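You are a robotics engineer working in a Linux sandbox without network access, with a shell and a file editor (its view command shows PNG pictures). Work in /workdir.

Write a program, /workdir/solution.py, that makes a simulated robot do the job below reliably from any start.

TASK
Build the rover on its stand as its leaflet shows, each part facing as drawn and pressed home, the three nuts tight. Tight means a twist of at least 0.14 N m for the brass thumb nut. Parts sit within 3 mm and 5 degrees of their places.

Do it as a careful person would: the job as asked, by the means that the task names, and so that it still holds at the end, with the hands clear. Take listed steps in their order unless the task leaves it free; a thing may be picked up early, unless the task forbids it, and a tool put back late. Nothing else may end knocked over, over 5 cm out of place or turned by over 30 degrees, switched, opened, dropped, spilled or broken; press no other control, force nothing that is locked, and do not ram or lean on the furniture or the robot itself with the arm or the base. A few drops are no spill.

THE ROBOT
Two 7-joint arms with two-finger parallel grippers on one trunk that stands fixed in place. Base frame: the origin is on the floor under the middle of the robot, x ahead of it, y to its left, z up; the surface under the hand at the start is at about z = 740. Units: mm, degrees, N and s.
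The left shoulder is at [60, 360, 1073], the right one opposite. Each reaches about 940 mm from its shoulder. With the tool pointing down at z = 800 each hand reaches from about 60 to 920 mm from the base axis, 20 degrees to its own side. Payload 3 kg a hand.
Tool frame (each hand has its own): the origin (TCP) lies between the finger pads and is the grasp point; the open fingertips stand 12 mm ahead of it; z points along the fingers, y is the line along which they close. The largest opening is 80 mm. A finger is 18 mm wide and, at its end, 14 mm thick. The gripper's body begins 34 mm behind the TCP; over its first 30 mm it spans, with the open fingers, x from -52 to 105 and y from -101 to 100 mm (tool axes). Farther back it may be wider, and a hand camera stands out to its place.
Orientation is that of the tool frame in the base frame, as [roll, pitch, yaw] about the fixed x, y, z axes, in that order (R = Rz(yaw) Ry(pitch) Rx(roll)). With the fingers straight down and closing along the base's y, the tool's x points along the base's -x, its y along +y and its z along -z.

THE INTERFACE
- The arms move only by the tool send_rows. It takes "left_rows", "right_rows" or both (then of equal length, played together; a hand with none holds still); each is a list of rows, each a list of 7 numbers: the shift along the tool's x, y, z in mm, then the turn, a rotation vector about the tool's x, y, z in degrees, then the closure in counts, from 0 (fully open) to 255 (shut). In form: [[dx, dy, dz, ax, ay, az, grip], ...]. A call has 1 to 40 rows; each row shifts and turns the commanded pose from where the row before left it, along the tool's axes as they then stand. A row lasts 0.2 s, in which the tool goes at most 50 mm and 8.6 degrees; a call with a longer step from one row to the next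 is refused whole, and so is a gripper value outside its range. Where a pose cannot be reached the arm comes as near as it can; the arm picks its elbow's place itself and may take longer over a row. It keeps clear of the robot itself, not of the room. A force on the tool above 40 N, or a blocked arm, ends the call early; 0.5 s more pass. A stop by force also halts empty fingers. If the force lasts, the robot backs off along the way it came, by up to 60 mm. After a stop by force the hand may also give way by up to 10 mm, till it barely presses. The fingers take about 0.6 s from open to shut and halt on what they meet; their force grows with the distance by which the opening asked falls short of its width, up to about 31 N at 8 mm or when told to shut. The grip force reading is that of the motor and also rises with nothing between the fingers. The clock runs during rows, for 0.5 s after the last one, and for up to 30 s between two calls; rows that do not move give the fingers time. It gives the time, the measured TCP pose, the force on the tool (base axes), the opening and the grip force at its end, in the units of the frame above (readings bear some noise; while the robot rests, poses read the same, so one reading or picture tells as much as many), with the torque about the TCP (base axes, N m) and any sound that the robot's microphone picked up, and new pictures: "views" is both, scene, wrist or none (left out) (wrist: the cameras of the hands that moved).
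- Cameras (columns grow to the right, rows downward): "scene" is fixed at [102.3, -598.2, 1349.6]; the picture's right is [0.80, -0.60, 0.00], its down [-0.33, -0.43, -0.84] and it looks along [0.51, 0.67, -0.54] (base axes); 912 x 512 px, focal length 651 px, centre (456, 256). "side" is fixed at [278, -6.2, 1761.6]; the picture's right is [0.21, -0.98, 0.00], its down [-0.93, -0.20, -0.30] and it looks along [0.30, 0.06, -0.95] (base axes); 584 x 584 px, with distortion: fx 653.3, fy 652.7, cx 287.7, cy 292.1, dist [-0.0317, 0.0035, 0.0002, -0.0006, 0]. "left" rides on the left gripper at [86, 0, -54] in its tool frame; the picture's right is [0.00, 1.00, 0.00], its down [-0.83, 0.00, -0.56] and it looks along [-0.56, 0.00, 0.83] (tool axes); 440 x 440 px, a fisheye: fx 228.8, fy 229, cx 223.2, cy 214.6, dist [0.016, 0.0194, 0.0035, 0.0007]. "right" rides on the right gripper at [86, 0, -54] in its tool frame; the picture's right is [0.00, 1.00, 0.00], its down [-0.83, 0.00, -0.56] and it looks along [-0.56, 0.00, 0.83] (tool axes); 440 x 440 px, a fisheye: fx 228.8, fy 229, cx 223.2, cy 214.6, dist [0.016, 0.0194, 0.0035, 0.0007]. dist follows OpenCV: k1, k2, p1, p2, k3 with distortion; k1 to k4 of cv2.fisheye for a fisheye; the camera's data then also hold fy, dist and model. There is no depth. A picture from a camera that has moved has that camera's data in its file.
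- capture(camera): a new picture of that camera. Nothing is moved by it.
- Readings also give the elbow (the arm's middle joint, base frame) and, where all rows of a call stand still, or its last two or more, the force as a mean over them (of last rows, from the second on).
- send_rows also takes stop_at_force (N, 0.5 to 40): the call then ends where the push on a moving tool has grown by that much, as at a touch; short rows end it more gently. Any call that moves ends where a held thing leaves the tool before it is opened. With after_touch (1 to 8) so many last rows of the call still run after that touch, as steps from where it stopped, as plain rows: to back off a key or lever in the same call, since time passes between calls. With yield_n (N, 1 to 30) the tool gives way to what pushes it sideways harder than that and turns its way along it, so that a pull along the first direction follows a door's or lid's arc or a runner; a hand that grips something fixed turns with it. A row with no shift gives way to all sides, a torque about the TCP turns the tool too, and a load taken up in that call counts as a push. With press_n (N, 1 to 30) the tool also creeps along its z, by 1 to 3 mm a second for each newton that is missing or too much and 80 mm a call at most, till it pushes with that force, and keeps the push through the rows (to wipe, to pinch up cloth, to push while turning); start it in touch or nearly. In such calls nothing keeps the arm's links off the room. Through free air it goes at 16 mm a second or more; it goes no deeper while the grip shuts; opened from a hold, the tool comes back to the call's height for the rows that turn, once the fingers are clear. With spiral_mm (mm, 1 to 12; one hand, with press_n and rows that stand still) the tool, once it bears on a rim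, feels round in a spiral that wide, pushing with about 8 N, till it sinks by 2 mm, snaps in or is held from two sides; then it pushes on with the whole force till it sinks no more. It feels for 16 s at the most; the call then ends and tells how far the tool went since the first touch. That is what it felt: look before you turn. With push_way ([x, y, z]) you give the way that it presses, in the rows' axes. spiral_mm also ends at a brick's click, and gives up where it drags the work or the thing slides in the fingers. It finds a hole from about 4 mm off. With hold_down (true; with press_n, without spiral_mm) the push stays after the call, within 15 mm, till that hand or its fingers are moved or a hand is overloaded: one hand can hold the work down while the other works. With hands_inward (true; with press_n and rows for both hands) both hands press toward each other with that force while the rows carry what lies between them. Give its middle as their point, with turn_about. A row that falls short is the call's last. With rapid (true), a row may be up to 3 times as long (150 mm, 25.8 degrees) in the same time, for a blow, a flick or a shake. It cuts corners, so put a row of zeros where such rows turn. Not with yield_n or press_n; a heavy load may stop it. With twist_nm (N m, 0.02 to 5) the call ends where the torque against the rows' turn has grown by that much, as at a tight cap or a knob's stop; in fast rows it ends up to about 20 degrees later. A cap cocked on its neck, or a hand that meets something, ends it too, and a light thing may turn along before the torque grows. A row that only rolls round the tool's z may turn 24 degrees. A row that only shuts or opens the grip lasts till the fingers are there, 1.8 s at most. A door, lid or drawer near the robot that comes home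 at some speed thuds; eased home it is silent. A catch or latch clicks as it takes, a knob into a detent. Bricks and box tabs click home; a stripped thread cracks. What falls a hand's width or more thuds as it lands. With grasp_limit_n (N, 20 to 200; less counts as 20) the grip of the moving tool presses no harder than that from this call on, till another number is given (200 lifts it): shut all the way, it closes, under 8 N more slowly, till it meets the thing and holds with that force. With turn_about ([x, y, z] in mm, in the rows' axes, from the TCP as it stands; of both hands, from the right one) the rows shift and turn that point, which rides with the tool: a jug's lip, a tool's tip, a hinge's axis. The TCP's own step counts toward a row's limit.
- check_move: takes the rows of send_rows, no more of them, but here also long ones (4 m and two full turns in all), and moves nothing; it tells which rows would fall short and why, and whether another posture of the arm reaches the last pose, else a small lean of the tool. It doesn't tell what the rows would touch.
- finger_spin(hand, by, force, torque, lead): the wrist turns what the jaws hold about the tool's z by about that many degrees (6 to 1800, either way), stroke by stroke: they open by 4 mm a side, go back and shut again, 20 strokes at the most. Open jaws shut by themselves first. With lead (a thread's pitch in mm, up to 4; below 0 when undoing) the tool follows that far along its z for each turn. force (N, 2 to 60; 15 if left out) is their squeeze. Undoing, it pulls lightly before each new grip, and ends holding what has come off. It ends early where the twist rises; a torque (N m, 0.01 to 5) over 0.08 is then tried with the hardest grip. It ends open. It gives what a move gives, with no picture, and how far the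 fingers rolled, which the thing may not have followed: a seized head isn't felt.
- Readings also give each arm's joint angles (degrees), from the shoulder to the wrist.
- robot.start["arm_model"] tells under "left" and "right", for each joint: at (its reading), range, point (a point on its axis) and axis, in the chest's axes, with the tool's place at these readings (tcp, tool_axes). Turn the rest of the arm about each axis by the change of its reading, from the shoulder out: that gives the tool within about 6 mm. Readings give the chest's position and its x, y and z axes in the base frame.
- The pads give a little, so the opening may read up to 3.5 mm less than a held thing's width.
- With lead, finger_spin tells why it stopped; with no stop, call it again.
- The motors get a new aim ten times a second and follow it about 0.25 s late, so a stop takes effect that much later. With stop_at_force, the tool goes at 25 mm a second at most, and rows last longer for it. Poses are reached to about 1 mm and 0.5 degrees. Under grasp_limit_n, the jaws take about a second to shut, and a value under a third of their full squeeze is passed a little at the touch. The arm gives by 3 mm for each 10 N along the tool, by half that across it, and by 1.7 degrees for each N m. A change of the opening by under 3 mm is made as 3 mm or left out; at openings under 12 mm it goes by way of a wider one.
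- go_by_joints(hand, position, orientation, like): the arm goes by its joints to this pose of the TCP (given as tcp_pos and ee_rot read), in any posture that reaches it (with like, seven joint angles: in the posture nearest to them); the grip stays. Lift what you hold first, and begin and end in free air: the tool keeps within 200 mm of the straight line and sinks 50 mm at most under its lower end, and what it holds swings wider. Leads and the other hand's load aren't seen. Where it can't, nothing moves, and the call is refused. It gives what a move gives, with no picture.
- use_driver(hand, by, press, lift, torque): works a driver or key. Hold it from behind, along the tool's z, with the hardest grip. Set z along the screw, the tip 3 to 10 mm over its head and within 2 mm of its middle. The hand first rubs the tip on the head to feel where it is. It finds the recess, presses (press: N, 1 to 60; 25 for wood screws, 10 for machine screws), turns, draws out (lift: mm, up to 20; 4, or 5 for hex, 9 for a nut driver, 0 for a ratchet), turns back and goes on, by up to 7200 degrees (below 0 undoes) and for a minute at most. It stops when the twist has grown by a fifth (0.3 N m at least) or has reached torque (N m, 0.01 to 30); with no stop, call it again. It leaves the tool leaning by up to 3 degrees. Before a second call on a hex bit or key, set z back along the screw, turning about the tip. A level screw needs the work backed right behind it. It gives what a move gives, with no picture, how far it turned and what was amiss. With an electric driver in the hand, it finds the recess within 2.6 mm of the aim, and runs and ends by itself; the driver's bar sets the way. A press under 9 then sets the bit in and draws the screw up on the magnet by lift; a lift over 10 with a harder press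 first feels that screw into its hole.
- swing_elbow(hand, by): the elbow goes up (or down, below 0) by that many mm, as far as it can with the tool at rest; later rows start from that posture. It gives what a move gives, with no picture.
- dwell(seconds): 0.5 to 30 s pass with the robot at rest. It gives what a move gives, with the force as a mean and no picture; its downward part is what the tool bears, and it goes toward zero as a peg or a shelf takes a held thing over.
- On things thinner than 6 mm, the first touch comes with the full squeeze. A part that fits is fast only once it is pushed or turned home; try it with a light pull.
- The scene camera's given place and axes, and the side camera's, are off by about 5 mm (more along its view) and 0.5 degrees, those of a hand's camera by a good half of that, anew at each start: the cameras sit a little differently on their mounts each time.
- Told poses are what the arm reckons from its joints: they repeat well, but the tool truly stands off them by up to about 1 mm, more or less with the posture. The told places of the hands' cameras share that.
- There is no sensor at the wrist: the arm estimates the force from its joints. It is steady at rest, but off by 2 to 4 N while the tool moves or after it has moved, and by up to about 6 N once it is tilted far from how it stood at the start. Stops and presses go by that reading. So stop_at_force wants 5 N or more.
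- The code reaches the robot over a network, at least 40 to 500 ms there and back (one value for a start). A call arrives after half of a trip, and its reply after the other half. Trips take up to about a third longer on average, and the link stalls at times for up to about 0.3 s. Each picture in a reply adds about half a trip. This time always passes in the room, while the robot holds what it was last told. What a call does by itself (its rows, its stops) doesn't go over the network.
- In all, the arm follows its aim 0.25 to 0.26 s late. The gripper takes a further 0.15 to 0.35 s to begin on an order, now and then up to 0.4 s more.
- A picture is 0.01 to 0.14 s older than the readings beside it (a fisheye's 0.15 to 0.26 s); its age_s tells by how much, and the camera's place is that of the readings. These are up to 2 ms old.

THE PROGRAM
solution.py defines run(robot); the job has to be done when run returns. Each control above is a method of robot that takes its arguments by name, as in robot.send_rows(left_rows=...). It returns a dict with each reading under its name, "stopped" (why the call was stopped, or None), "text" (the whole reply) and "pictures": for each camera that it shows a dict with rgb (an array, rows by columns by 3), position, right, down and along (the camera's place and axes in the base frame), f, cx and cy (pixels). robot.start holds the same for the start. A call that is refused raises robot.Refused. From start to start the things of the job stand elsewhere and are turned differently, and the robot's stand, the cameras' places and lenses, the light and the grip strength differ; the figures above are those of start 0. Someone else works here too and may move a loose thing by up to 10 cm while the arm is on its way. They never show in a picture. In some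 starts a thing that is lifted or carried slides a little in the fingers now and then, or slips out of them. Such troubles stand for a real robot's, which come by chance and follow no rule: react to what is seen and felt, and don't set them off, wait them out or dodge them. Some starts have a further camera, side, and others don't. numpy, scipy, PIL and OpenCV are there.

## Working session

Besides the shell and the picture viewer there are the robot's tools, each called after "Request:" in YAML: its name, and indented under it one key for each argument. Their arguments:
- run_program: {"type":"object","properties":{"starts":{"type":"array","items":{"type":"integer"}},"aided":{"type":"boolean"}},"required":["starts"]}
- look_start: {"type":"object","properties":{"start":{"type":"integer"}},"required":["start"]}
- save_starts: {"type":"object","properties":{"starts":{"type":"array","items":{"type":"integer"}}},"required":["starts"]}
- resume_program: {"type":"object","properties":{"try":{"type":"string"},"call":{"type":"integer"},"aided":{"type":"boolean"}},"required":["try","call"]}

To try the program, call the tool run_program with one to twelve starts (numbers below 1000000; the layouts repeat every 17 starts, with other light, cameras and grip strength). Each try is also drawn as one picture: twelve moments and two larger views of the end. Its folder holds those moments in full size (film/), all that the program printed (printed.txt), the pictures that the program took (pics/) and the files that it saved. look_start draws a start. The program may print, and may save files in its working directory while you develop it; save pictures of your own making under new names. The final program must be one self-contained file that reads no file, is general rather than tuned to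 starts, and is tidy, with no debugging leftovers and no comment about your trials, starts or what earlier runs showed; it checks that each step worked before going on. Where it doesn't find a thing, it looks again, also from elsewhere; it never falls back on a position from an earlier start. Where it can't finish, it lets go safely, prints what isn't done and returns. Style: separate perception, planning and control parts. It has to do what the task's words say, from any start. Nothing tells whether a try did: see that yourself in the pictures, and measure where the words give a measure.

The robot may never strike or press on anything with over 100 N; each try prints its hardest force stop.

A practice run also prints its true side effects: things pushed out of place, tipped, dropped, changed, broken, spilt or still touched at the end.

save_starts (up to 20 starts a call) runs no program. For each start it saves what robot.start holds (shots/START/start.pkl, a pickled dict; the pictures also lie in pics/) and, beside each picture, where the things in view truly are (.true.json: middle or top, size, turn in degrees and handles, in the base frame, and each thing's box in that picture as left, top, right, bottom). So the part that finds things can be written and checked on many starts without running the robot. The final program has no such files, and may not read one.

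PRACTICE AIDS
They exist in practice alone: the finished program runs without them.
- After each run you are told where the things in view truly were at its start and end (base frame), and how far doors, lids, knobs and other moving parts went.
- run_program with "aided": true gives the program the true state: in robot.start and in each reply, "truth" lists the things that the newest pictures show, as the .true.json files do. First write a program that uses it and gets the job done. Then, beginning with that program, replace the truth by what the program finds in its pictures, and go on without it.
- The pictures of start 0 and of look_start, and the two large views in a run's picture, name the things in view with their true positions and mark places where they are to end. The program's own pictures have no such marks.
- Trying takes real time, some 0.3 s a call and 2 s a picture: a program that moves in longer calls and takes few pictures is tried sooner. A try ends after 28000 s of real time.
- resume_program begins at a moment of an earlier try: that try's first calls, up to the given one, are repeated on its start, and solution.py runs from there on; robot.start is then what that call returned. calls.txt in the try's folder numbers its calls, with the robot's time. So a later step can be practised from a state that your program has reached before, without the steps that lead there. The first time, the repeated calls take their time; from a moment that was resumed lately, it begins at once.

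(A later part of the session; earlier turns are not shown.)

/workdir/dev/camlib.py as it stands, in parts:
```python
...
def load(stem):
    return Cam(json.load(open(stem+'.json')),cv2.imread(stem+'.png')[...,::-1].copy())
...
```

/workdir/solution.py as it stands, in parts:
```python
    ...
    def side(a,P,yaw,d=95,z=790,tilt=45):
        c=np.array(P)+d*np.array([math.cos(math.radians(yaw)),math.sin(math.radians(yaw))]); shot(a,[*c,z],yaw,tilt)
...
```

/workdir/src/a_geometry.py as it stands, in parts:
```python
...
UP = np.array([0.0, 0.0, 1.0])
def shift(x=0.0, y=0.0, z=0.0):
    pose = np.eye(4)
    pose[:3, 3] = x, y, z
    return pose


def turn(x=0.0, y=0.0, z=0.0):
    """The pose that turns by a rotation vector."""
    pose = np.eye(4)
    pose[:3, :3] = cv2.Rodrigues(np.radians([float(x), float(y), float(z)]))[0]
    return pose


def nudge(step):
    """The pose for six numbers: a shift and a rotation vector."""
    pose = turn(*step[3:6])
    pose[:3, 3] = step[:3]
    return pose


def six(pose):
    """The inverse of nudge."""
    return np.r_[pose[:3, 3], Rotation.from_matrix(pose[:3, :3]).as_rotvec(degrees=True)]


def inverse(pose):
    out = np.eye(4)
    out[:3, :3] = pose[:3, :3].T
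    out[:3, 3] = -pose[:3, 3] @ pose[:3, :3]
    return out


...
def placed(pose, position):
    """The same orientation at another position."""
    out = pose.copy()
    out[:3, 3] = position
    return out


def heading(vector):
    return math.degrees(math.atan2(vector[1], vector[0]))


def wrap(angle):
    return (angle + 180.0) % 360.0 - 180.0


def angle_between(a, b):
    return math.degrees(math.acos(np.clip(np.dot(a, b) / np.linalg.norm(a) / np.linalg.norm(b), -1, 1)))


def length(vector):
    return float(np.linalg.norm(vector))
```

View /workdir/pics/m.png

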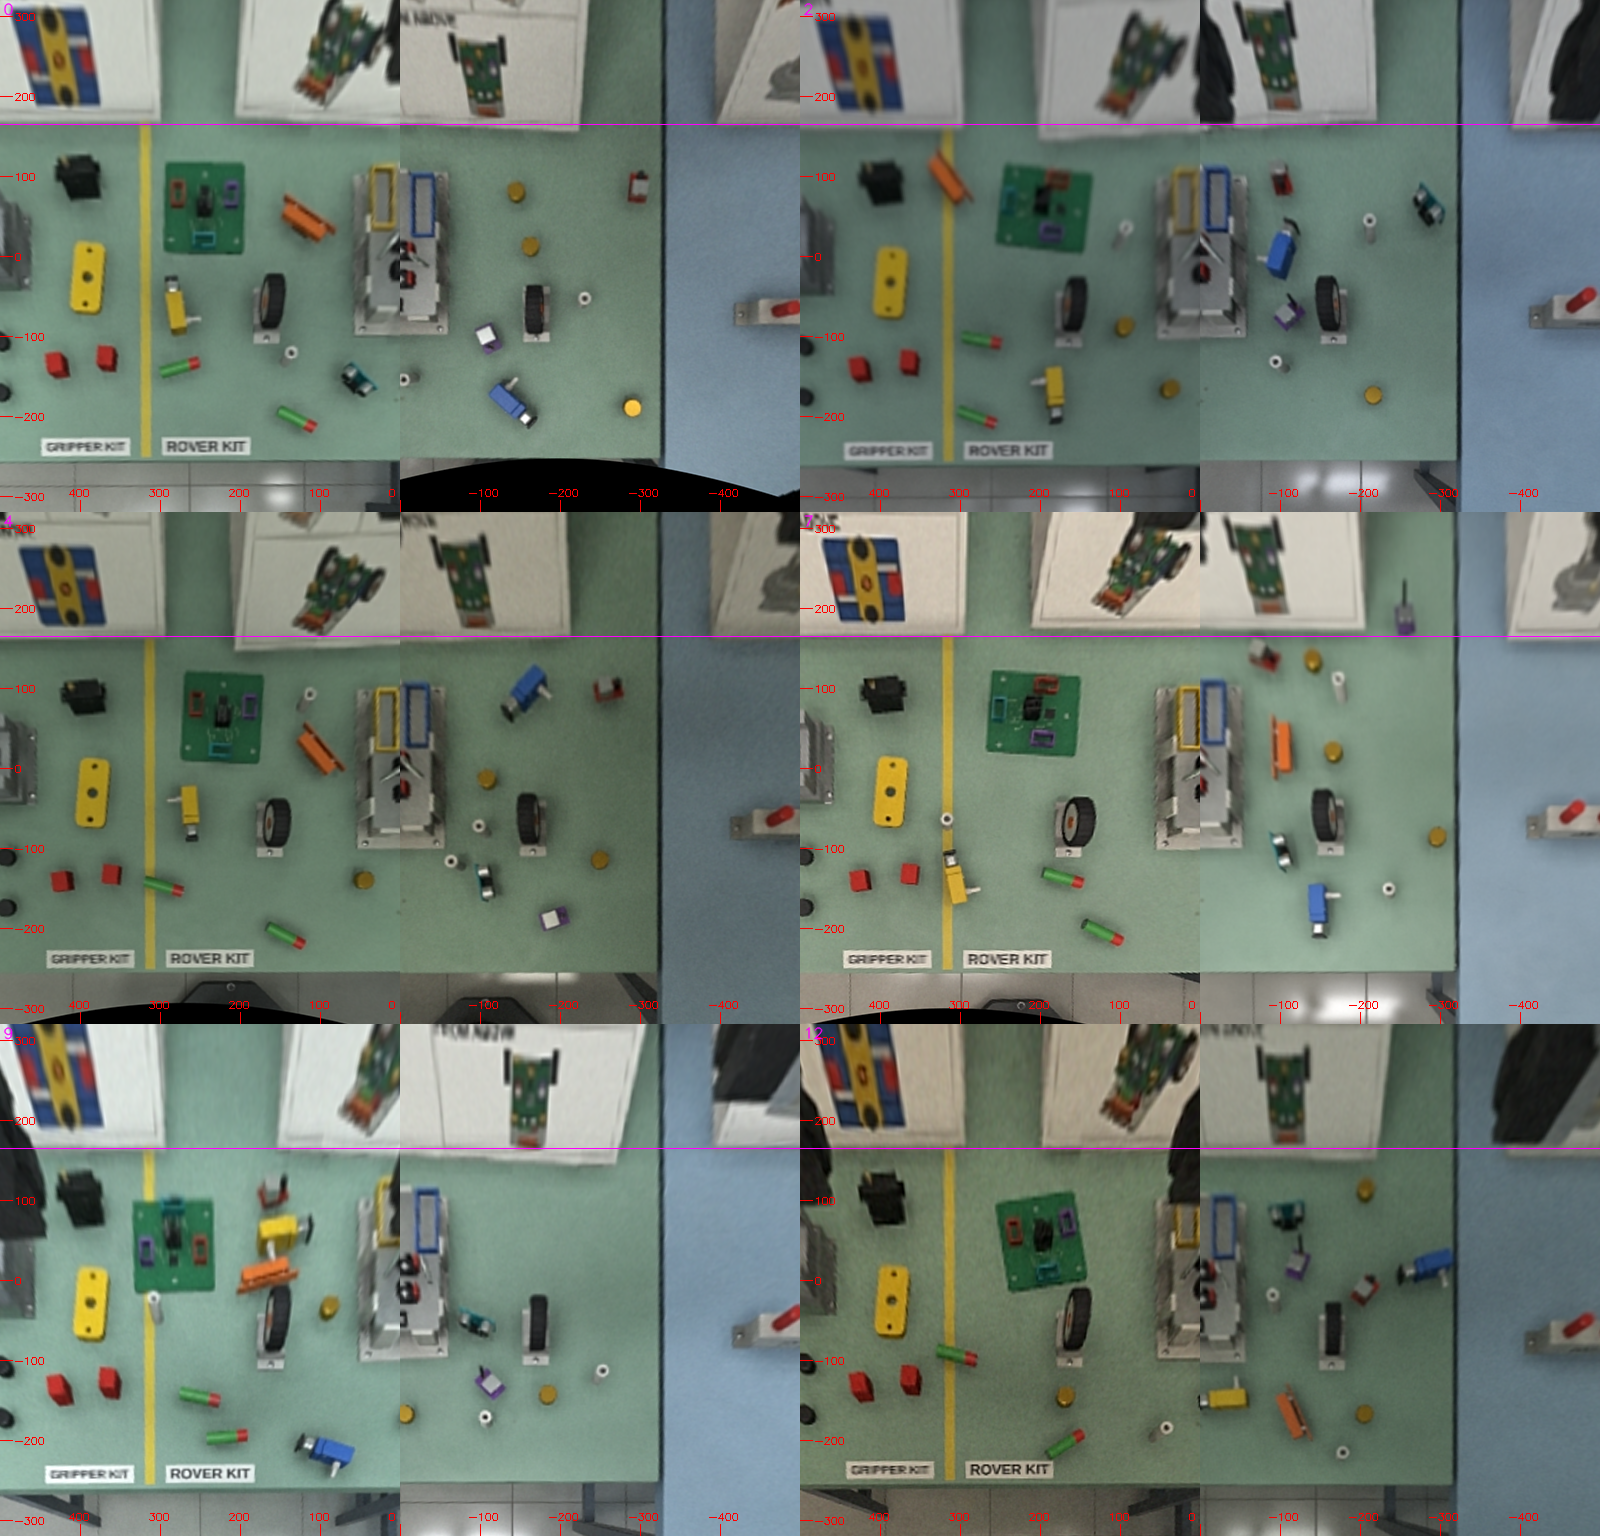

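```bash
cd /workdir
cat > src/b_shapes.py <<'E'
# ----------------------------------------------------------------------------
# The kit.  Shapes are lists of solids.  A part's frame has its origin in the
# middle of its underside and the axes of the rover: x to the rear, z up.
# ----------------------------------------------------------------------------

# Colours as multiples of the colour of the bench.
COLOURS = dict(
    bench=(1, 1, 1), vague=(1, 1, 1), plate=(1.15, .95, 1.05), tab=(1.35, 1.08, 1.15), black=(.28, .22, .25),
    white=(1.6, 1.25, 1.4), yellow=(1.45, .9, .15), blue=(.35, .5, 1.3), red=(1.3, .25, .25), orange=(1.75, .65, .25),
    green=(.5, 1, .45), board=(.22, .6, .42), teal=(.25, .8, .9), purple=(.8, .35, 1.05), brass=(1.1, .65, .15),
    steel=(1.2, .95, 1.05), finger=(1.1, .95, 1.15), hole=(.35, .3, .33))
MATERIALS = list(COLOURS)
VAGUE = MATERIALS.index("vague")


class Solid:
    """A box, or a cylinder along its own z."""

    def __init__(self, material, pose, half, round_=False):
        self.material, self.pose, self.half, self.round = MATERIALS.index(material), pose, np.array(half, float), round_


def about(middle, size):
    return middle - size / 2, middle + size / 2


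def box(material, x, y, z):
    low, high = np.sort([x, y, z]).T
    return Solid(material, shift(*(low + high) / 2), (high - low) / 2)


def rod(material, radius, x, y, z):
    """A cylinder along that one of x, y, z which is given as a span."""
    axis = [isinstance(value, tuple) for value in (x, y, z)].index(True)
    pose = shift(np.mean(x), np.mean(y), np.mean(z)) @ (turn(y=90), turn(x=90), turn())[axis]
    return Solid(material, pose, (radius, radius, np.ptp((x, y, z)[axis]) / 2), True)


def socket(material, x, y, inner, wall, z):
    return ([box(material, about(x + s * (inner[0] + wall) / 2, wall), about(y, inner[1] + 2 * wall), z) for s in (-1, 1)]
            + [box(material, about(x, inner[0]), about(y + s * (inner[1] + wall) / 2, wall), z) for s in (-1, 1)])


def slab(material, x, y, z):
    """A plate whose rounded corners are left out of any comparison."""
    return [box(material, x, y, z)] + [rod("vague", 2.5, a, b, (z[0], z[1] + 0.1))
                                       for a in (x[0] + 1, x[1] - 1) for b in (y[0] + 1, y[1] - 1)]


STUDS = ((58, 0), (-24, 41), (-24, -41))
STUD_TOP = 37.8
CHASSIS_HEIGHT = 30.0


def chassis_shape():
    shape = slab("plate", (-80, 80), (-51, 51), (-3, 0)) + socket("black", -69, 0, (10.7, 22.8), 2.6, (0, 6.2))
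    for x in (-40, -8):
        shape += [box("black", about(x, 20.7), about(0, 52.7), (0, 2.1)), box("white", about(x + 1, 3), about(12, 6), (0, 2.3)),
                  box("white", about(x, 8), about(-12, 2), (0, 2.3)), box("white", about(x, 2), about(-12, 8), (0, 2.3))]
        for s, colour in ((1, "black"), (-1, "red")):
            shape.append(box(colour, about(x, 13.7), about(s * 27.3, 3.2), (0, 12.7)))
            shape += [box("black", about(x + t * 9, 2.9), about(s * 17.5, 6.7), (0, 9.2)) for t in (-1, 1)]
    for s, colour in ((1, "yellow"), (-1, "blue")):
        shape += socket(colour, 44, s * 38, (64.3, 19.4), 3.4, (0, 5.2))
        shape.append(box("tab", about(-82.5, 4.6), about(s * 32, 24), (-25, 2.6)))
        shape += [box("tab", about(x, 20), about(s * 53.8, 4.6), (-25, 2.6)) for x in (-55, 15)]
    shape += [box("tab", about(82.5, 4.6), about(0, 40), (-25, 2.6)), box("tab", (-100, 100), about(0, 111.4), (-28, -25))]
    return shape + [rod("steel", 2.7, x, y, (0, STUD_TOP)) for x, y in STUDS]


def battery_shape():
    return [rod("green", 7, 0, (-10.8, 25), 7), rod("red", 7, 0, (-23.8, -10.8), 7),
            rod("steel", 2.3, 0, (-25, -23.8), 7), rod("steel", 5, 0, (25, 25.2), 7)]


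def motor_shape(colour, side):
    can = rod("steel", 1, (-28.5, -12), 0, 11)
    can.half[:2] = 9.5, 8.5
    return [box(colour, (-4, 32), about(0, 19), (0, 22)), box(colour, (-12, -4), about(0, 18.5), (0, 20)), can,
            box("black", (-32, -28.5), about(0, 15), about(11, 20)),
            rod("tab", 3.6, 20.2, (side * 9, side * 16.3), 12), rod("tab", 2.3, 20.2, (side * 16.3, side * 27.5), 12)]


def bumper_shape():
    return [box("orange", about(0, 13.6), about(0, 55.6), (7.6, 17)), box("black", about(0, 10), about(0, 22), (0, 7.6)),
            box("orange", (-13.9, -11.4), about(0, 75.3), (8.5, 16.8))] + [
                rod("steel", 2.3, (-11.4, -6.8), y, 12.3) for y in (-20, 20)]


def sleeve_shape():
    return [rod("white", 7.1, 0, 0, (0, 28)), rod("hole", 3.2, 0, 0, (-0.1, 28.1))]


def deck_shape():
    shape = slab("board", (-56, 56), (-50, 50), (0, 2.2)) + socket("teal", -44, 0, (10, 22.1), 3.3, (2.2, 8.5))
    shape += socket("red", 12, 33, (22.1, 10), 3.3, (2.2, 8.5)) + socket("purple", 12, -33, (22.1, 10), 3.3, (2.2, 8.5))
    shape += [box("black", about(-3.8, 20), about(0, 20), (2.2, 20.3)), box("black", about(20, 12), about(0, 12), (2.2, 3.7))]
    return shape + [rod("plate", 3.4, x - 16, y, (-0.05, 2.25)) for x, y in STUDS]


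def nut_shape():
    return [rod("brass", 10.8, 0, 0, (5.3, 15.5)), rod("brass", 6.9, 0, 0, (0, 5.3))]


def module_shape(colour, can, post):
    return [box(colour, about(0, 33.7), about(0, 21.8), (7.4, 10)), box("black", about(0, 22), about(0, 10), (0, 7.4)),
            box("steel", about(can[0], can[1]), about(0, can[2]), (10, can[3])), rod("black", post[1], post[0], 0, (10, post[2]))]


def sensor_shape():
    shape = [box("teal", (4.4, 7), about(0, 43.4), (7.6, 28)), box("black", about(1.4, 10), about(0, 22), (0, 7.6))]
    for y in (-13.1, 13.1):
        shape += [rod("steel", 7.8, (-6.4, 4.4), y, 18.3), rod("hole", 6.5, (-6.5, -6.4), y, 18.3)]
    return shape


def wheel_shape():
    """The wheel's origin is its centre; the hub faces -y."""
    return [rod("black", 27.8, 0, about(0, 17.6), 0), rod("white", 20.8, 0, about(0, 18), 0),
            rod("orange", 7, 0, (-9.8, 0), 0), rod("hole", 3, 0, (0, 9.1), 0)]


def finger_shape(width):
    shape = []
    for s in (-1, 1):
        near, pad, back = s * width / 2, s * (width / 2 + 8.5), s * (width / 2 + 14)
        shape += [box("black", (-9, 9), (near, pad), (-6, 12)), box("finger", (-9, 9), (pad, back), (-6, 12)),
                  Solid("finger", shift(0, near + s * 16, -13) @ turn(x=s * 30), (10, 3.5, 10)),
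                  box("finger", (-10.5, 10.5), (near + s * 13, near + s * 25), (-36, -22))]
    return shape


HAND = [box("finger", (-28, 28), (-101, 101), (-110, -34)), box("black", (-52, -28), (-18, 18), (-85, -47)),
        box("black", (68, 105), (-15, 15), (-74, -37)), box("black", (28, 86), (-10, 10), (-100, -58)),
        box("finger", (-55, 55), (-55, 55), (-260, -100))]
SHAPES = {
    "chassis": chassis_shape(), "battery": battery_shape(), "bumper": bumper_shape(), "sleeve": sleeve_shape(),
    "yellow motor": motor_shape("yellow", 1), "blue motor": motor_shape("blue", -1), "deck": deck_shape(),
    "nut": nut_shape(), "sensor": sensor_shape(), "wheel": wheel_shape(),
    "radio": module_shape("purple", (-3.5, 16.6, 17.6, 18), (12, 2.1, 39.5)),
    "driver": module_shape("red", (-4.5, 15, 18, 20.2), (10.5, 4.3, 20.2))}
E
cat > src/f_arm.py <<'E'
# ----------------------------------------------------------------------------
# Control: one arm
# ----------------------------------------------------------------------------


def tool_pose(position, yaw, tilt=0.0):
    """Fingers down, the camera on the side that yaw names; a tilt above 0 points the fingers toward that side."""
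    return shift(*position) @ turn(z=yaw) @ turn(x=180) @ turn(y=tilt)


def yaw_and_lean(pose):
    """A tool's orientation as a yaw with the fingers down, followed by a lean about a level axis."""
    axis = np.cross(-UP, pose[:3, 2])
    lean = axis / (length(axis) + 1e-9) * angle_between(-UP, pose[:3, 2])
    return heading((turn(*-lean) @ pose)[:3, 0]), lean


class Linkage:
    """The posture of an arm with its elbow up."""

    UPPER, FORE, CRANK, WRIST, FLANGE = 326.6, 392.8, 12.1, 88.0, 207.0

    def __init__(self, start, side):
        chest = np.array(start["chest axes"]).T
        self.shoulder = np.array(start["chest position"]) + chest @ start["arm_model"][side]["point"][0]
        self.sense = 1 if side == "right" else -1

    def posture(self, pose):
        """How far the wrist is from the shoulder, how much it is bent, and the angle of the last joint."""
        axis = pose[:3, 2]
        flange = pose[:3, 3] - self.FLANGE * axis
        forearm = unit((flange - self.shoulder) * (1, 1, 0)) - 0.3 * UP
        for _ in range(3):
            outward = unit(forearm - (forearm @ axis) * axis)
            span = flange - self.WRIST * outward - self.shoulder
            stretch = length(span)
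            dip = math.acos(min(1, (self.FORE ** 2 + stretch ** 2 - self.UPPER ** 2) / (2 * self.FORE * stretch)))
            dip += math.radians(self.CRANK)
            along = span / stretch
            forearm = along * math.cos(dip) + unit(along * along[2] - UP) * math.sin(dip)
        roll = self.sense * math.degrees(math.atan2(np.cross(pose[:3, 0], outward) @ axis, -pose[:3, 0] @ outward))
        return stretch, angle_between(forearm, axis), wrap(roll + 45) - 45

    def strain(self, pose):
        """0 for an easy pose, more toward the limits, infinite beyond them."""
        stretch, bend, roll = self.posture(pose)
        if stretch > 711 or stretch < 330 or bend < 16 or not -198 < roll < 108:
            return math.inf
        return (max(0, stretch - 680) / 18) ** 2 + (max(0, 32 - bend) / 10) ** 2 + (max(0, abs(roll + 45) - 125) / 25) ** 2


class Arm:
    def __init__(self, robot, side):
        self.robot, self.side = robot, side
        self.linkage = Linkage(robot.start, side)
        self._read(robot.start)
        self.aim, self.grip = self.pose.copy(), 0.0 if self.width > 78 else 255.0

    def _read(self, reply):
        self.reply = reply
        self.pose = shift(*reply[self.side + "_tcp_pos"])
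        self.pose[:3, :3] = Rotation.from_euler("xyz", reply[self.side + "_ee_rot"], degrees=True).as_matrix()
        self.width = reply[self.side + "_gripper_width"]
        self.force = np.array(reply[self.side + "_ft_force"], float)
        self.torque = np.array(reply[self.side + "_torque"], float)
        self.joints = reply[self.side + "_joint angles"]
        return reply

    def call(self, control, **options):
        """One of the robot's own controls, after which the aim is where the tool stands."""
        reply = self._read(getattr(self.robot, control)(hand=self.side, **options))
        self.aim = self.pose.copy()
        return reply

    def _rows(self, poses, step, swing):
        rows, last = [], self.aim
        for pose in poses:
            way = six(inverse(last) @ pose)
            count = max(1, math.ceil(max(length(way[:3]) / step, length(way[3:]) / swing)))
            for i in range(count):
                rows.append([*(way[:3] @ turn(*way[3:] * i / count)[:3, :3] / count), *(way[3:] / count), self.grip])
            last = pose
        return [[float(value) for value in row] for row in rows]

    def move(self, *poses, step=45.0, swing=8.4, rest=0, **options):
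        """Go through the poses and stand still for some rows.  Tells whether the last pose was reached."""
        rows = self._rows(poses, step, swing) + [[0.0] * 6 + [self.grip]] * rest
        goal = poses[-1] if poses else self.aim
        for first in range(0, len(rows), 40):
            reply = self._read(self.robot.send_rows(**{self.side + "_rows": rows[first:first + 40]}, **options))
            if reply["stopped"]:
                break
        miss = six(inverse(goal) @ self.pose)
        reached = not reply["stopped"] and length(miss[:3]) < 8 and length(miss[3:]) < 4
        self.aim = goal.copy() if reached and "press_n" not in options else self.pose.copy()
        return reached

    def settle(self, goal, within=0.3, tries=3):
        """Go to a pose, then take out what the joints' friction leaves."""
        reached = self.move(goal, step=25, rest=2)
        for _ in range(tries):
            miss = six(inverse(self.pose) @ goal)
            if not reached or (length(miss[:3]) < within and length(miss[3:]) < within):
                break
            reached = self.move(self.aim @ nudge(miss), rest=2)
        return reached

    def jaws(self, width, rest=1):
        self.grip = float(np.clip(255 * (1 - width / 80), 0, 255))
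        return self.move(rest=rest)

    def sweep(self, start, goal):
        """Poses from start to goal that turn the wrist the way round that its last joint allows."""
        (yaw, lean), (goal_yaw, goal_lean) = yaw_and_lean(start), yaw_and_lean(goal)
        swing = wrap(heading(goal[:3, 3] - self.linkage.shoulder) - heading(start[:3, 3] - self.linkage.shoulder))
        expected = swing - self.linkage.sense * (self.linkage.posture(goal)[2] - self.joints[6])
        change = expected + wrap(goal_yaw - yaw - expected)
        count = math.ceil(max(length(goal[:3, 3] - start[:3, 3]) / 44, math.hypot(change, length(goal_lean - lean)) / 8.0, 1))
        poses = []
        for share in np.linspace(0, 1, count + 1)[1:]:
            pose = turn(*(lean + share * (goal_lean - lean))) @ tool_pose((0, 0, 0), yaw + share * change)
            poses.append(placed(pose, start[:3, 3] + share * (goal[:3, 3] - start[:3, 3])))
        return poses

    def travel(self, goal, height, **options):
        """Up to a height, across, and down to the goal."""
        start, end = (placed(pose, (*pose[:2, 3], max(height, pose[2, 3]))) for pose in (self.aim, goal))
        return self.move(start, *self.sweep(start, end), goal, **options)

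    def picture(self):
        return self.robot.capture(camera=self.side)["pictures"][self.side]
E
cat >> src/a_geometry.py <<'E'


def unit(vector):
    return vector / length(vector)
E
cat > /tmp/t.py <<'E'
for f in 'a_geometry b_shapes f_arm'.split(): exec(open(f'/workdir/src/{f}.py').read())
import pickle
for s in range(4):
    st=pickle.load(open(f'/workdir/shots/{s}/start.pkl','rb'))
    class R: start=st
    for h in('left','right'):
        a=Arm(R,h); print(np.round(a.linkage.posture(a.pose),1),a.joints)
E
python /tmp/t.py; python - <<'E'
import pickle
for t in pickle.load(open('/workdir/dev/layouts.pkl','rb'))[0]: print(t['name'],t['centre'],t['yaw'])
E
```

```text
[404.7  64.2   9.9] [3.9, -23.3, 5.5, 139.0, 2.4, 64.2, 8.0]
[557.8  63.8  18.6] [14.8, 10.7, 4.0, 105.5, -0.8, 63.8, 19.1]
[452.5  65.1  10.2] [5.0, -14.5, 4.8, 129.4, 1.3, 65.0, 9.1]
[401.3  56.9  14.4] [5.8, -16.8, 8.2, 139.6, 2.8, 57.0, 12.1]
[485.7  65.5  13.8] [7.4, -7.9, 6.2, 122.3, 0.9, 65.5, 13.1]
[519.4  56.   10.8] [4.6, 9.2, 6.4, 114.8, -1.2, 56.0, 11.6]
[483.1  59.2  17.1] [11.2, -2.2, 5.8, 122.9, 0.3, 59.2, 16.9]
[490.7  60.3   9.9] [5.4, -1.4, 4.5, 121.2, 0.1, 60.3, 9.8]
controller deck [739.0, 272.0, 750.0] -91.0
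spacer sleeve [620.0, -192.0, 754.0] -126.0
spacer sleeve [525.0, 17.0, 754.0] -173.0
spacer sleeve [548.0, 172.0, 754.0] 18.0
yellow gear motor [613.0, 308.0, 751.0] 98.0
rover wheel [606.0, 195.0, 771.0] 0.0
battery [539.0, 302.0, 747.0] -74.0
blue gear motor [493.0, -108.0, 751.0] -42.0
rover wheel [606.0, -135.0, 771.0] -180.0
battery [475.0, 159.0, 747.0] -117.0
brass thumb nut [751.0, -111.0, 748.0] -59.0
brass thumb nut [491.0, -251.0, 748.0] 114.0
brass thumb nut [685.0, -128.0, 748.0] -168.0
driver module [757.0, -258.0, 750.0] -96.0
radio module [574.0, -77.0, 760.0] 115.0
range sensor [518.0, 91.0, 754.0] -136.0
```

```bash
cd /workdir && cat > solution.py <<'E'
for f in 'a_geometry b_shapes f_arm'.split(): exec(open(f'/workdir/src/{f}.py').read())
import pickle
CH=shift(680.8,30.05,770)
def P(x,y,yaw,z=740): return shift(x,y,z)@turn(z=yaw)
DK=shift(16,0,28)
# name, side, part pose, target (chassis), grasp xy, tip z, closing yaw, width, entry depth
JOBS=[('battery','left',P(475,159,-27),shift(-8,0,2.1),(0,0),2.5,90,14,9),
('battery','left',P(539,302,16),shift(-40,0,2.1),(0,0),2.5,90,14,9),
('bumper','left',P(711.3,152,146),shift(-69,0,0),(1.5,0),7,180,55.6,6.2),
('yellow motor','left',P(613,308,188),shift(44,38,0),(4,0),8,180,19,5.2),
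('blue motor','right',P(493.5,-108.5,48),shift(44,-38,0),(4,0),8,180,19,5.2),
('sleeve','right',P(620,-192,0),shift(58,0,0),(0,0),14,180,14,37.8),
('sleeve','right',P(525,17,0),shift(-24,-41,0),(0,0),14,180,14,37.8),
('sleeve','left',P(548,172,0),shift(-24,41,0),(0,0),14,180,14,37.8),
('deck','left',P(739,272,-1),DK,(-3.8,0),9,180,20,9.8),
('nut','right',P(751,-111,0),shift(58,0,30.2),(0,0),7,180,22,7.6),
('nut','right',P(685,-128,0),shift(-24,-41,30.2),(0,0),7,180,22,7.6),
('nut','right',P(491,-251,0),shift(-24,41,30.2),(0,0),7,180,22,7.6),
('sensor','left',P(518,91,-46),DK@shift(-44-1.4,0,2.2),(1,0),10,180,43,6.3),
('driver','right',P(757,-258,-6),DK@shift(12,33,2.2),(0,0),4,90,33.7,6.3),
('radio','right',P(574,-77,205),DK@shift(12,-33,2.2),(0,0),4,90,33.7,6.3)]
def run(robot):
    A={h:Arm(robot,h) for h in('left','right')}; LOG=[]
    def shot(a,label):
        LOG.append(dict(label=label,side=a.side,pic=a.picture(),pose=a.pose.copy(),width=a.width)); pickle.dump(LOG,open('log.pkl','wb'))
    def park(a): a.travel(tool_pose((420,400 if a.side=='left' else -400,960),180),900)
    def say(a,label,goal): print(f"  {label}: t={a.reply['t']:.0f} off={(a.pose[:3,3]-goal[:3,3]).round(1)} F={a.force} T={a.torque} w={a.width} g={a.reply[a.side+'_gripper_force']} stop={a.reply['stopped']} |",[l for l in a.reply['text'].split('\n') if not l.startswith(('left_','right_','chest','t:'))])
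    up=lambda T,d: shift(0,0,d)@T
    for a in A.values(): park(a)
    last=None
    for n,(name,side,part,target,xy,tip,yaw,w,entry) in enumerate(JOBS):
        a=A[side]; print('==',n,name,side)
        if last is not None and last is not a: park(last)
        last=a; target=CH@target
        G=min([tool_pose((*xy,tip+12),yaw+k) for k in (0,180)],key=lambda G:a.linkage.strain(part@G)+a.linkage.strain(target@G)+1e-3*abs(a.linkage.posture(target@G)[2]))
        pick,place=part@G,target@G
        a.jaws(min(80,w+16)); a.travel(up(pick,45),880,rest=3); shot(a,f'{n} {name} before')
        a.move(up(pick,10)); a.settle(pick); say(a,'at pick',pick); a.jaws(0,rest=3); say(a,'shut',pick); shot(a,f'{n} {name} gripped')
        a.move(up(pick,50)); a.travel(up(place,entry+15),880); a.settle(up(place,entry+3)); say(a,'hover',place); shot(a,f'{n} {name} hover')
        a.move(up(a.aim,-entry-4),step=3,stop_at_force=7); say(a,'down',place)
        if name=='nut':
            if a.pose[2,3]-place[2,3]>entry-.5: a.move(rest=3,press_n=6,spiral_mm=3); say(a,'spiral',place)
            shot(a,f'{n} {name} pressed')
            for k in range(4):
                a.call('finger_spin',by=720,force=20,torque=.2,lead=1.5); say(a,'spin',place)
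                if 'twist' in a.reply['text'] or 'tight' in a.reply['text']: break
            a.grip=255*(1-a.width/80)
        else:
            if a.pose[2,3]-place[2,3]>entry-1.5: a.move(rest=3,press_n=15,spiral_mm=4); say(a,'spiral',place)
            a.move(rest=8,press_n=10 if name in('sleeve','deck') else 26); say(a,'press',place); shot(a,f'{n} {name} pressed')
            a.jaws(w+5,rest=3); say(a,'open',place)
        a.move(up(a.pose,50),rest=2); shot(a,f'{n} {name} after')
    for side,s in(('right',-1),('left',1)):
        a=A[side]; print('== wheel',side)
        if last is not a: park(last)
        last=a
        part=shift(606,30+s*165,771); target=CH@shift(64.2,s*63.3,12)
        G=shift(0,s*3,3)@tool_pose((0,0,0),90 if s>0 else 270,-20)
        G=shift(0,s*3,3)@tool_pose((0,0,0),270 if s>0 else 90,25)
        if s<0: G=shift(0,s*3,3)@tool_pose((0,0,0),270,-15)
        else: G=shift(0,s*3,3)@tool_pose((0,0,0),90,-15)
        pick,place=part@G,target@G; out=lambda T,d: shift(0,s*d,0)@T
        print(a.linkage.posture(pick),a.linkage.posture(place))
        a.jaws(76); a.travel(up(pick,60),900,rest=3); shot(a,f'{side} wheel before')
        a.settle(pick); say(a,'at pick',pick); a.jaws(0,rest=3); say(a,'shut',pick); shot(a,f'{side} wheel gripped')
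        a.move(up(pick,50)); a.travel(out(place,20),900); a.settle(out(place,15)); say(a,'hover',place); shot(a,f'{side} wheel hover')
        a.move(out(a.aim,-17),step=3,stop_at_force=7); say(a,'in',place)
        way=[float(v) for v in np.array([0,-s,0])@place[:3,:3]]
        if s*(a.pose[1,3]-place[1,3])>9.5: a.move(rest=3,press_n=15,spiral_mm=4,push_way=way); say(a,'spiral',place)
        a.move(rest=12,press_n=24,push_way=way); say(a,'press',place); shot(a,f'{side} wheel pressed')
        a.jaws(72,rest=3); say(a,'open',place); a.move(up(out(a.pose,10),60),rest=2); shot(a,f'{side} wheel after')
    park(last)
E
```

```text
(no output)
```

Request:
run_program:
  starts: [0,17]

```text
start 0: the program ran to its end; ended at 1136 s after 400 calls; force stops 1, the hardest at 40 N; side effects: none; picture: runs/007_start0/film.png
truly, at the start (base frame, mm): controller deck middle [739.0, 272.0, 750.0], turned -91.0 degrees; spacer sleeve middle [620.0, -192.0, 754.0], turned -126.0 degrees; spacer sleeve middle [525.0, 17.0, 754.0], turned -173.0 degrees; spacer sleeve middle [548.0, 172.0, 754.0], turned 18.0 degrees; yellow gear motor middle [613.0, 308.0, 751.0], turned 98.0 degrees; rover wheel middle [606.0, 195.0, 771.0], turned 0.0 degrees; battery middle [539.0, 302.0, 747.0], turned -74.0 degrees; blue gear motor middle [493.0, -108.0, 751.0], turned -42.0 degrees; rover wheel middle [606.0, -135.0, 771.0], turned -180.0 degrees; battery middle [475.0, 159.0, 747.0], turned -117.0 degrees; brass thumb nut middle [751.0, -111.0, 748.0], turned -59.0 degrees; brass thumb nut middle [491.0, -251.0, 748.0], turned 114.0 degrees; brass thumb nut middle [685.0, -128.0, 748.0], turned -168.0 degrees; driver module middle [757.0, -258.0, 750.0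], turned -96.0 degrees; radio module middle [574.0, -77.0, 760.0], turned 115.0 degrees; range sensor middle [518.0, 91.0, 754.0], turned -136.0 degrees
truly, at the end (base frame, mm): controller deck middle [697.0, 30.0, 808.0], turned -91.0 degrees; spacer sleeve middle [738.0, 29.0, 784.0], turned -127.0 degrees; spacer sleeve middle [656.0, -10.0, 784.0], turned -173.0 degrees; spacer sleeve middle [657.0, 72.0, 784.0], turned 16.0 degrees; yellow gear motor middle [724.0, 68.0, 781.0], turned -91.0 degrees; rover wheel middle [745.0, 92.0, 781.0], turned -1.0 degrees; battery middle [640.0, 30.0, 779.0], turned -91.0 degrees; blue gear motor middle [724.0, -8.0, 781.0], turned -91.0 degrees; rover wheel middle [743.0, -34.0, 781.0], turned 179.0 degrees; battery middle [672.0, 30.0, 779.0], turned -91.0 degrees; brass thumb nut middle [738.0, 29.0, 809.0], turned -73.0 degrees; brass thumb nut middle [656.0, 71.0, 809.0], turned 105.0 degrees; brass thumb nut middle [656.0, -11.0, 809.0], turned 174.0 degrees; driver module middle [709.0, 63.0, 812.0], turned -91.0 degrees; radio module middle [708.0, -3.0, 821.0], turned -91.0 degrees; range sensor middle [651.0, 31.0, 817.0], turned -91.0 degrees
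nded pose now lies on the row's line, as far along as the tool got"]
  press: t=1080 off=[ 0.  2. -1.] F=[-12.4 -24.7   2. ] T=[ 0.19 -0.18  0.01] w=54.9 g=31.1 stop=None | ["right joints allow a turn about the tool's z of: [210.0, -150.0]", 'heard: snap', 'stops so far: 1, the hardest at 40 N']
  open: t=1082 off=[-0.2  1.8 -1. ] F=[1.6 0.7 0.1] T=[-0.03 -0.05 -0.09] w=72.0 g=0.0 stop=None | ["right joints allow a turn about the tool's z of: [210.0, -150.0]", 'stops so far: 1, the hardest at 40 N']
== wheel left
(488.07711340340285, 25.210231429241475, -104.61119586312128) (637.8829562103094, 41.98636962965996, -86.43935604917499)
  at pick: t=1096 off=[-0.1 -0.1 -0.1] F=[0.7 1.1 0.1] T=[0.02 0.11 0.28] w=75.6 g=0.1 stop=None | ["left joints allow a turn about the tool's z of: [170.0, -240.0]", 'stops so far: 1, the hardest at 40 N']
  shut: t=1097 off=[-0.4  0.  -0.3] F=[0.2 1.9 1. ] T=[-0.03  0.1   0.23] w=54.9 g=30.2 stop=None | ["left joints allow a turn about the tool's z of: [170.0, -240.0]", 'stops so far: 1, the hardest at 40 N']
  hover: t=1106 off=[-0.2 15.2 -0.2] F=[-1.2  1.6  0.9] T=[0.   0.   0.22] w=55.2 g=30.7 stop=None | ["left joints allow a turn about the tool's z of: [150.0, -220.0]", 'stops so far: 1, the hardest at 40 N']
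  in: t=1107 off=[ 0.   9.6 -1.3] F=[-3.3 -1.8 -1.8] T=[-0.02 -0.15  0.09] w=55.2 g=31.3 stop=stopped in row 5 (left hand): the force on the tool changed by as much as was asked; the commanded pose now lies on the row's line, as far along as the tool got | ["left joints allow a turn about the tool's z of: [150.0, -220.0]", 'stops so far: 1, the hardest at 40 N', "stopped in row 5 (left hand): the force on the tool changed by as much as was asked; the commanded pose now lies on the row's line, as far along as the tool got"]
  spiral: t=1125 off=[-0.3 -0.3 -0.2] F=[ 1.1  9.3 -2.1] T=[0.13 0.12 0.06] w=55.2 g=31.1 stop=None | ["left joints allow a turn about the tool's z of: [150.0, -220.0]", 'the left tool went since the first touch: [-0.5, -1.1, 0.5]', 'stops so far: 1, the hardest at 40 N']
  press: t=1128 off=[ 0.  -1.6 -0.6] F=[-2.5 23.   0.4] T=[ 0.04  0.23 -0.01] w=55.2 g=31.2 stop=None | ["left joints allow a turn about the tool's z of: [150.0, -220.0]", 'heard: snap', 'stops so far: 1, the hardest at 40 N']
  open: t=1130 off=[-0.2 -1.4 -0.9] F=[0.5 1.1 1.2] T=[-0.07  0.22  0.2 ] w=72.0 g=0.1 stop=None | ["left joints allow a turn about the tool's z of: [150.0, -220.0]", 'stops so far: 1, the hardest at 40 N']

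start 17: the program ran to its end; ended at 1243 s after 404 calls; force stops 1, the hardest at 40 N; side effects: none; picture: runs/007_start17/film.png
truly, at the start (base frame, mm): controller deck middle [739.0, 272.0, 750.0], turned -91.0 degrees; spacer sleeve middle [620.0, -192.0, 754.0], turned -126.0 degrees; spacer sleeve middle [525.0, 17.0, 754.0], turned -173.0 degrees; spacer sleeve middle [548.0, 172.0, 754.0], turned 18.0 degrees; yellow gear motor middle [613.0, 308.0, 751.0], turned 98.0 degrees; rover wheel middle [606.0, 195.0, 771.0], turned 0.0 degrees; battery middle [539.0, 302.0, 747.0], turned -74.0 degrees; blue gear motor middle [493.0, -108.0, 751.0], turned -42.0 degrees; rover wheel middle [606.0, -135.0, 771.0], turned -180.0 degrees; battery middle [475.0, 159.0, 747.0], turned -117.0 degrees; brass thumb nut middle [751.0, -111.0, 748.0], turned -59.0 degrees; brass thumb nut middle [491.0, -251.0, 748.0], turned 114.0 degrees; brass thumb nut middle [685.0, -128.0, 748.0], turned -168.0 degrees; driver module middle [757.0, -258.0, 750.0], turned -96.0 degrees; radio module middle [574.0, -77.0, 760.0], turned 115.0 degrees; range sensor middle [518.0, 91.0, 754.0], turned -136.0 degrees
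truly, at the end (base frame, mm): controller deck middle [696.0, 30.0, 808.0], turned -91.0 degrees; spacer sleeve middle [738.0, 29.0, 784.0], turned -124.0 degrees; spacer sleeve middle [656.0, -11.0, 784.0], turned -173.0 degrees; spacer sleeve middle [657.0, 71.0, 784.0], turned 18.0 degrees; yellow gear motor middle [725.0, 68.0, 781.0], turned -91.0 degrees; rover wheel middle [745.0, 92.0, 781.0], turned 0.0 degrees; battery middle [640.0, 30.0, 779.0], turned -91.0 degrees; blue gear motor middle [724.0, -8.0, 781.0], turned -91.0 degrees; rover wheel middle [744.0, -34.0, 781.0], turned 178.0 degrees; battery middle [672.0, 30.0, 779.0], turned -91.0 degrees; brass thumb nut middle [738.0, 29.0, 809.0], turned -90.0 degrees; brass thumb nut middle [657.0, 71.0, 809.0], turned 95.0 degrees; brass thumb nut middle [656.0, -11.0, 809.0], turned 177.0 degrees; driver module middle [709.0, 63.0, 812.0], turned -90.0 degrees; radio module middle [707.0, -3.0, 821.0], turned -91.0 degrees; range sensor middle [651.0, 31.0, 817.0], turned -91.0 degrees
es on the row's line, as far along as the tool got | ["right joints allow a turn about the tool's z of: [210.0, -150.0]", 'stops so far: 1, the hardest at 40 N', "stopped in row 6 (right hand): the force on the tool changed by as much as was asked; the commanded pose now lies on the row's line, as far along as the tool got"]
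  press: t=1192 off=[-0.2  1.5 -0.9] F=[ -9.3 -23.7   1.9] T=[ 0.07 -0.17  0.27] w=55.1 g=32.9 stop=None | ["right joints allow a turn about the tool's z of: [210.0, -150.0]", 'heard: snap', 'stops so far: 1, the hardest at 40 N']
  open: t=1195 off=[-0.3  1.4 -0.9] F=[ 0.2 -2.8 -0.6] T=[ 0.06 -0.07  0.03] w=72.0 g=0.0 stop=None | ["right joints allow a turn about the tool's z of: [210.0, -150.0]", 'stops so far: 1, the hardest at 40 N']
== wheel left
(487.95683948441047, 25.215218713661198, -104.59022207620656) (637.7896484787346, 41.98589788538073, -86.42820081536615)
  at pick: t=1215 off=[-0.1  0.2  0. ] F=[0.  1.6 0.6] T=[-0.02  0.03  0.03] w=75.4 g=0.1 stop=None | ["left joints allow a turn about the tool's z of: [170.0, -240.0]", 'stops so far: 1, the hardest at 40 N']
  shut: t=1217 off=[-0.2  0.5  0. ] F=[-0.1  1.6  0.3] T=[0.11 0.02 0.03] w=55.1 g=32.6 stop=None | ["left joints allow a turn about the tool's z of: [170.0, -240.0]", 'stops so far: 1, the hardest at 40 N']
  hover: t=1228 off=[ 0.  14.8  0.2] F=[ 0.2  1.7 -0.2] T=[-0.09  0.04 -0.13] w=55.1 g=32.4 stop=None | ["left joints allow a turn about the tool's z of: [150.0, -220.0]", 'stops so far: 1, the hardest at 40 N']
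  in: t=1230 off=[ 0.1  9.  -0.8] F=[-1.2  3.6 -0.3] T=[-0.21  0.13 -0.05] w=55.1 g=32.7 stop=stopped in row 5 (left hand): the force on the tool changed by as much as was asked; the commanded pose now lies on the row's line, as far along as the tool got | ["left joints allow a turn about the tool's z of: [150.0, -220.0]", 'stops so far: 1, the hardest at 40 N', "stopped in row 5 (left hand): the force on the tool changed by as much as was asked; the commanded pose now lies on the row's line, as far along as the tool got"]
  press: t=1233 off=[ 0.  -1.6 -0.6] F=[-7.4 23.5  0. ] T=[-0.42 -0.03 -0.21] w=55.1 g=33.0 stop=None | ["left joints allow a turn about the tool's z of: [150.0, -220.0]", 'heard: snap', 'stops so far: 1, the hardest at 40 N']
  open: t=1237 off=[-0.1 -1.4 -0.8] F=[-1.5  4.8  1.7] T=[-0.38 -0.14  0.  ] w=72.0 g=0.1 stop=None | ["left joints allow a turn about the tool's z of: [150.0, -220.0]", 'stops so far: 1, the hardest at 40 N']
```

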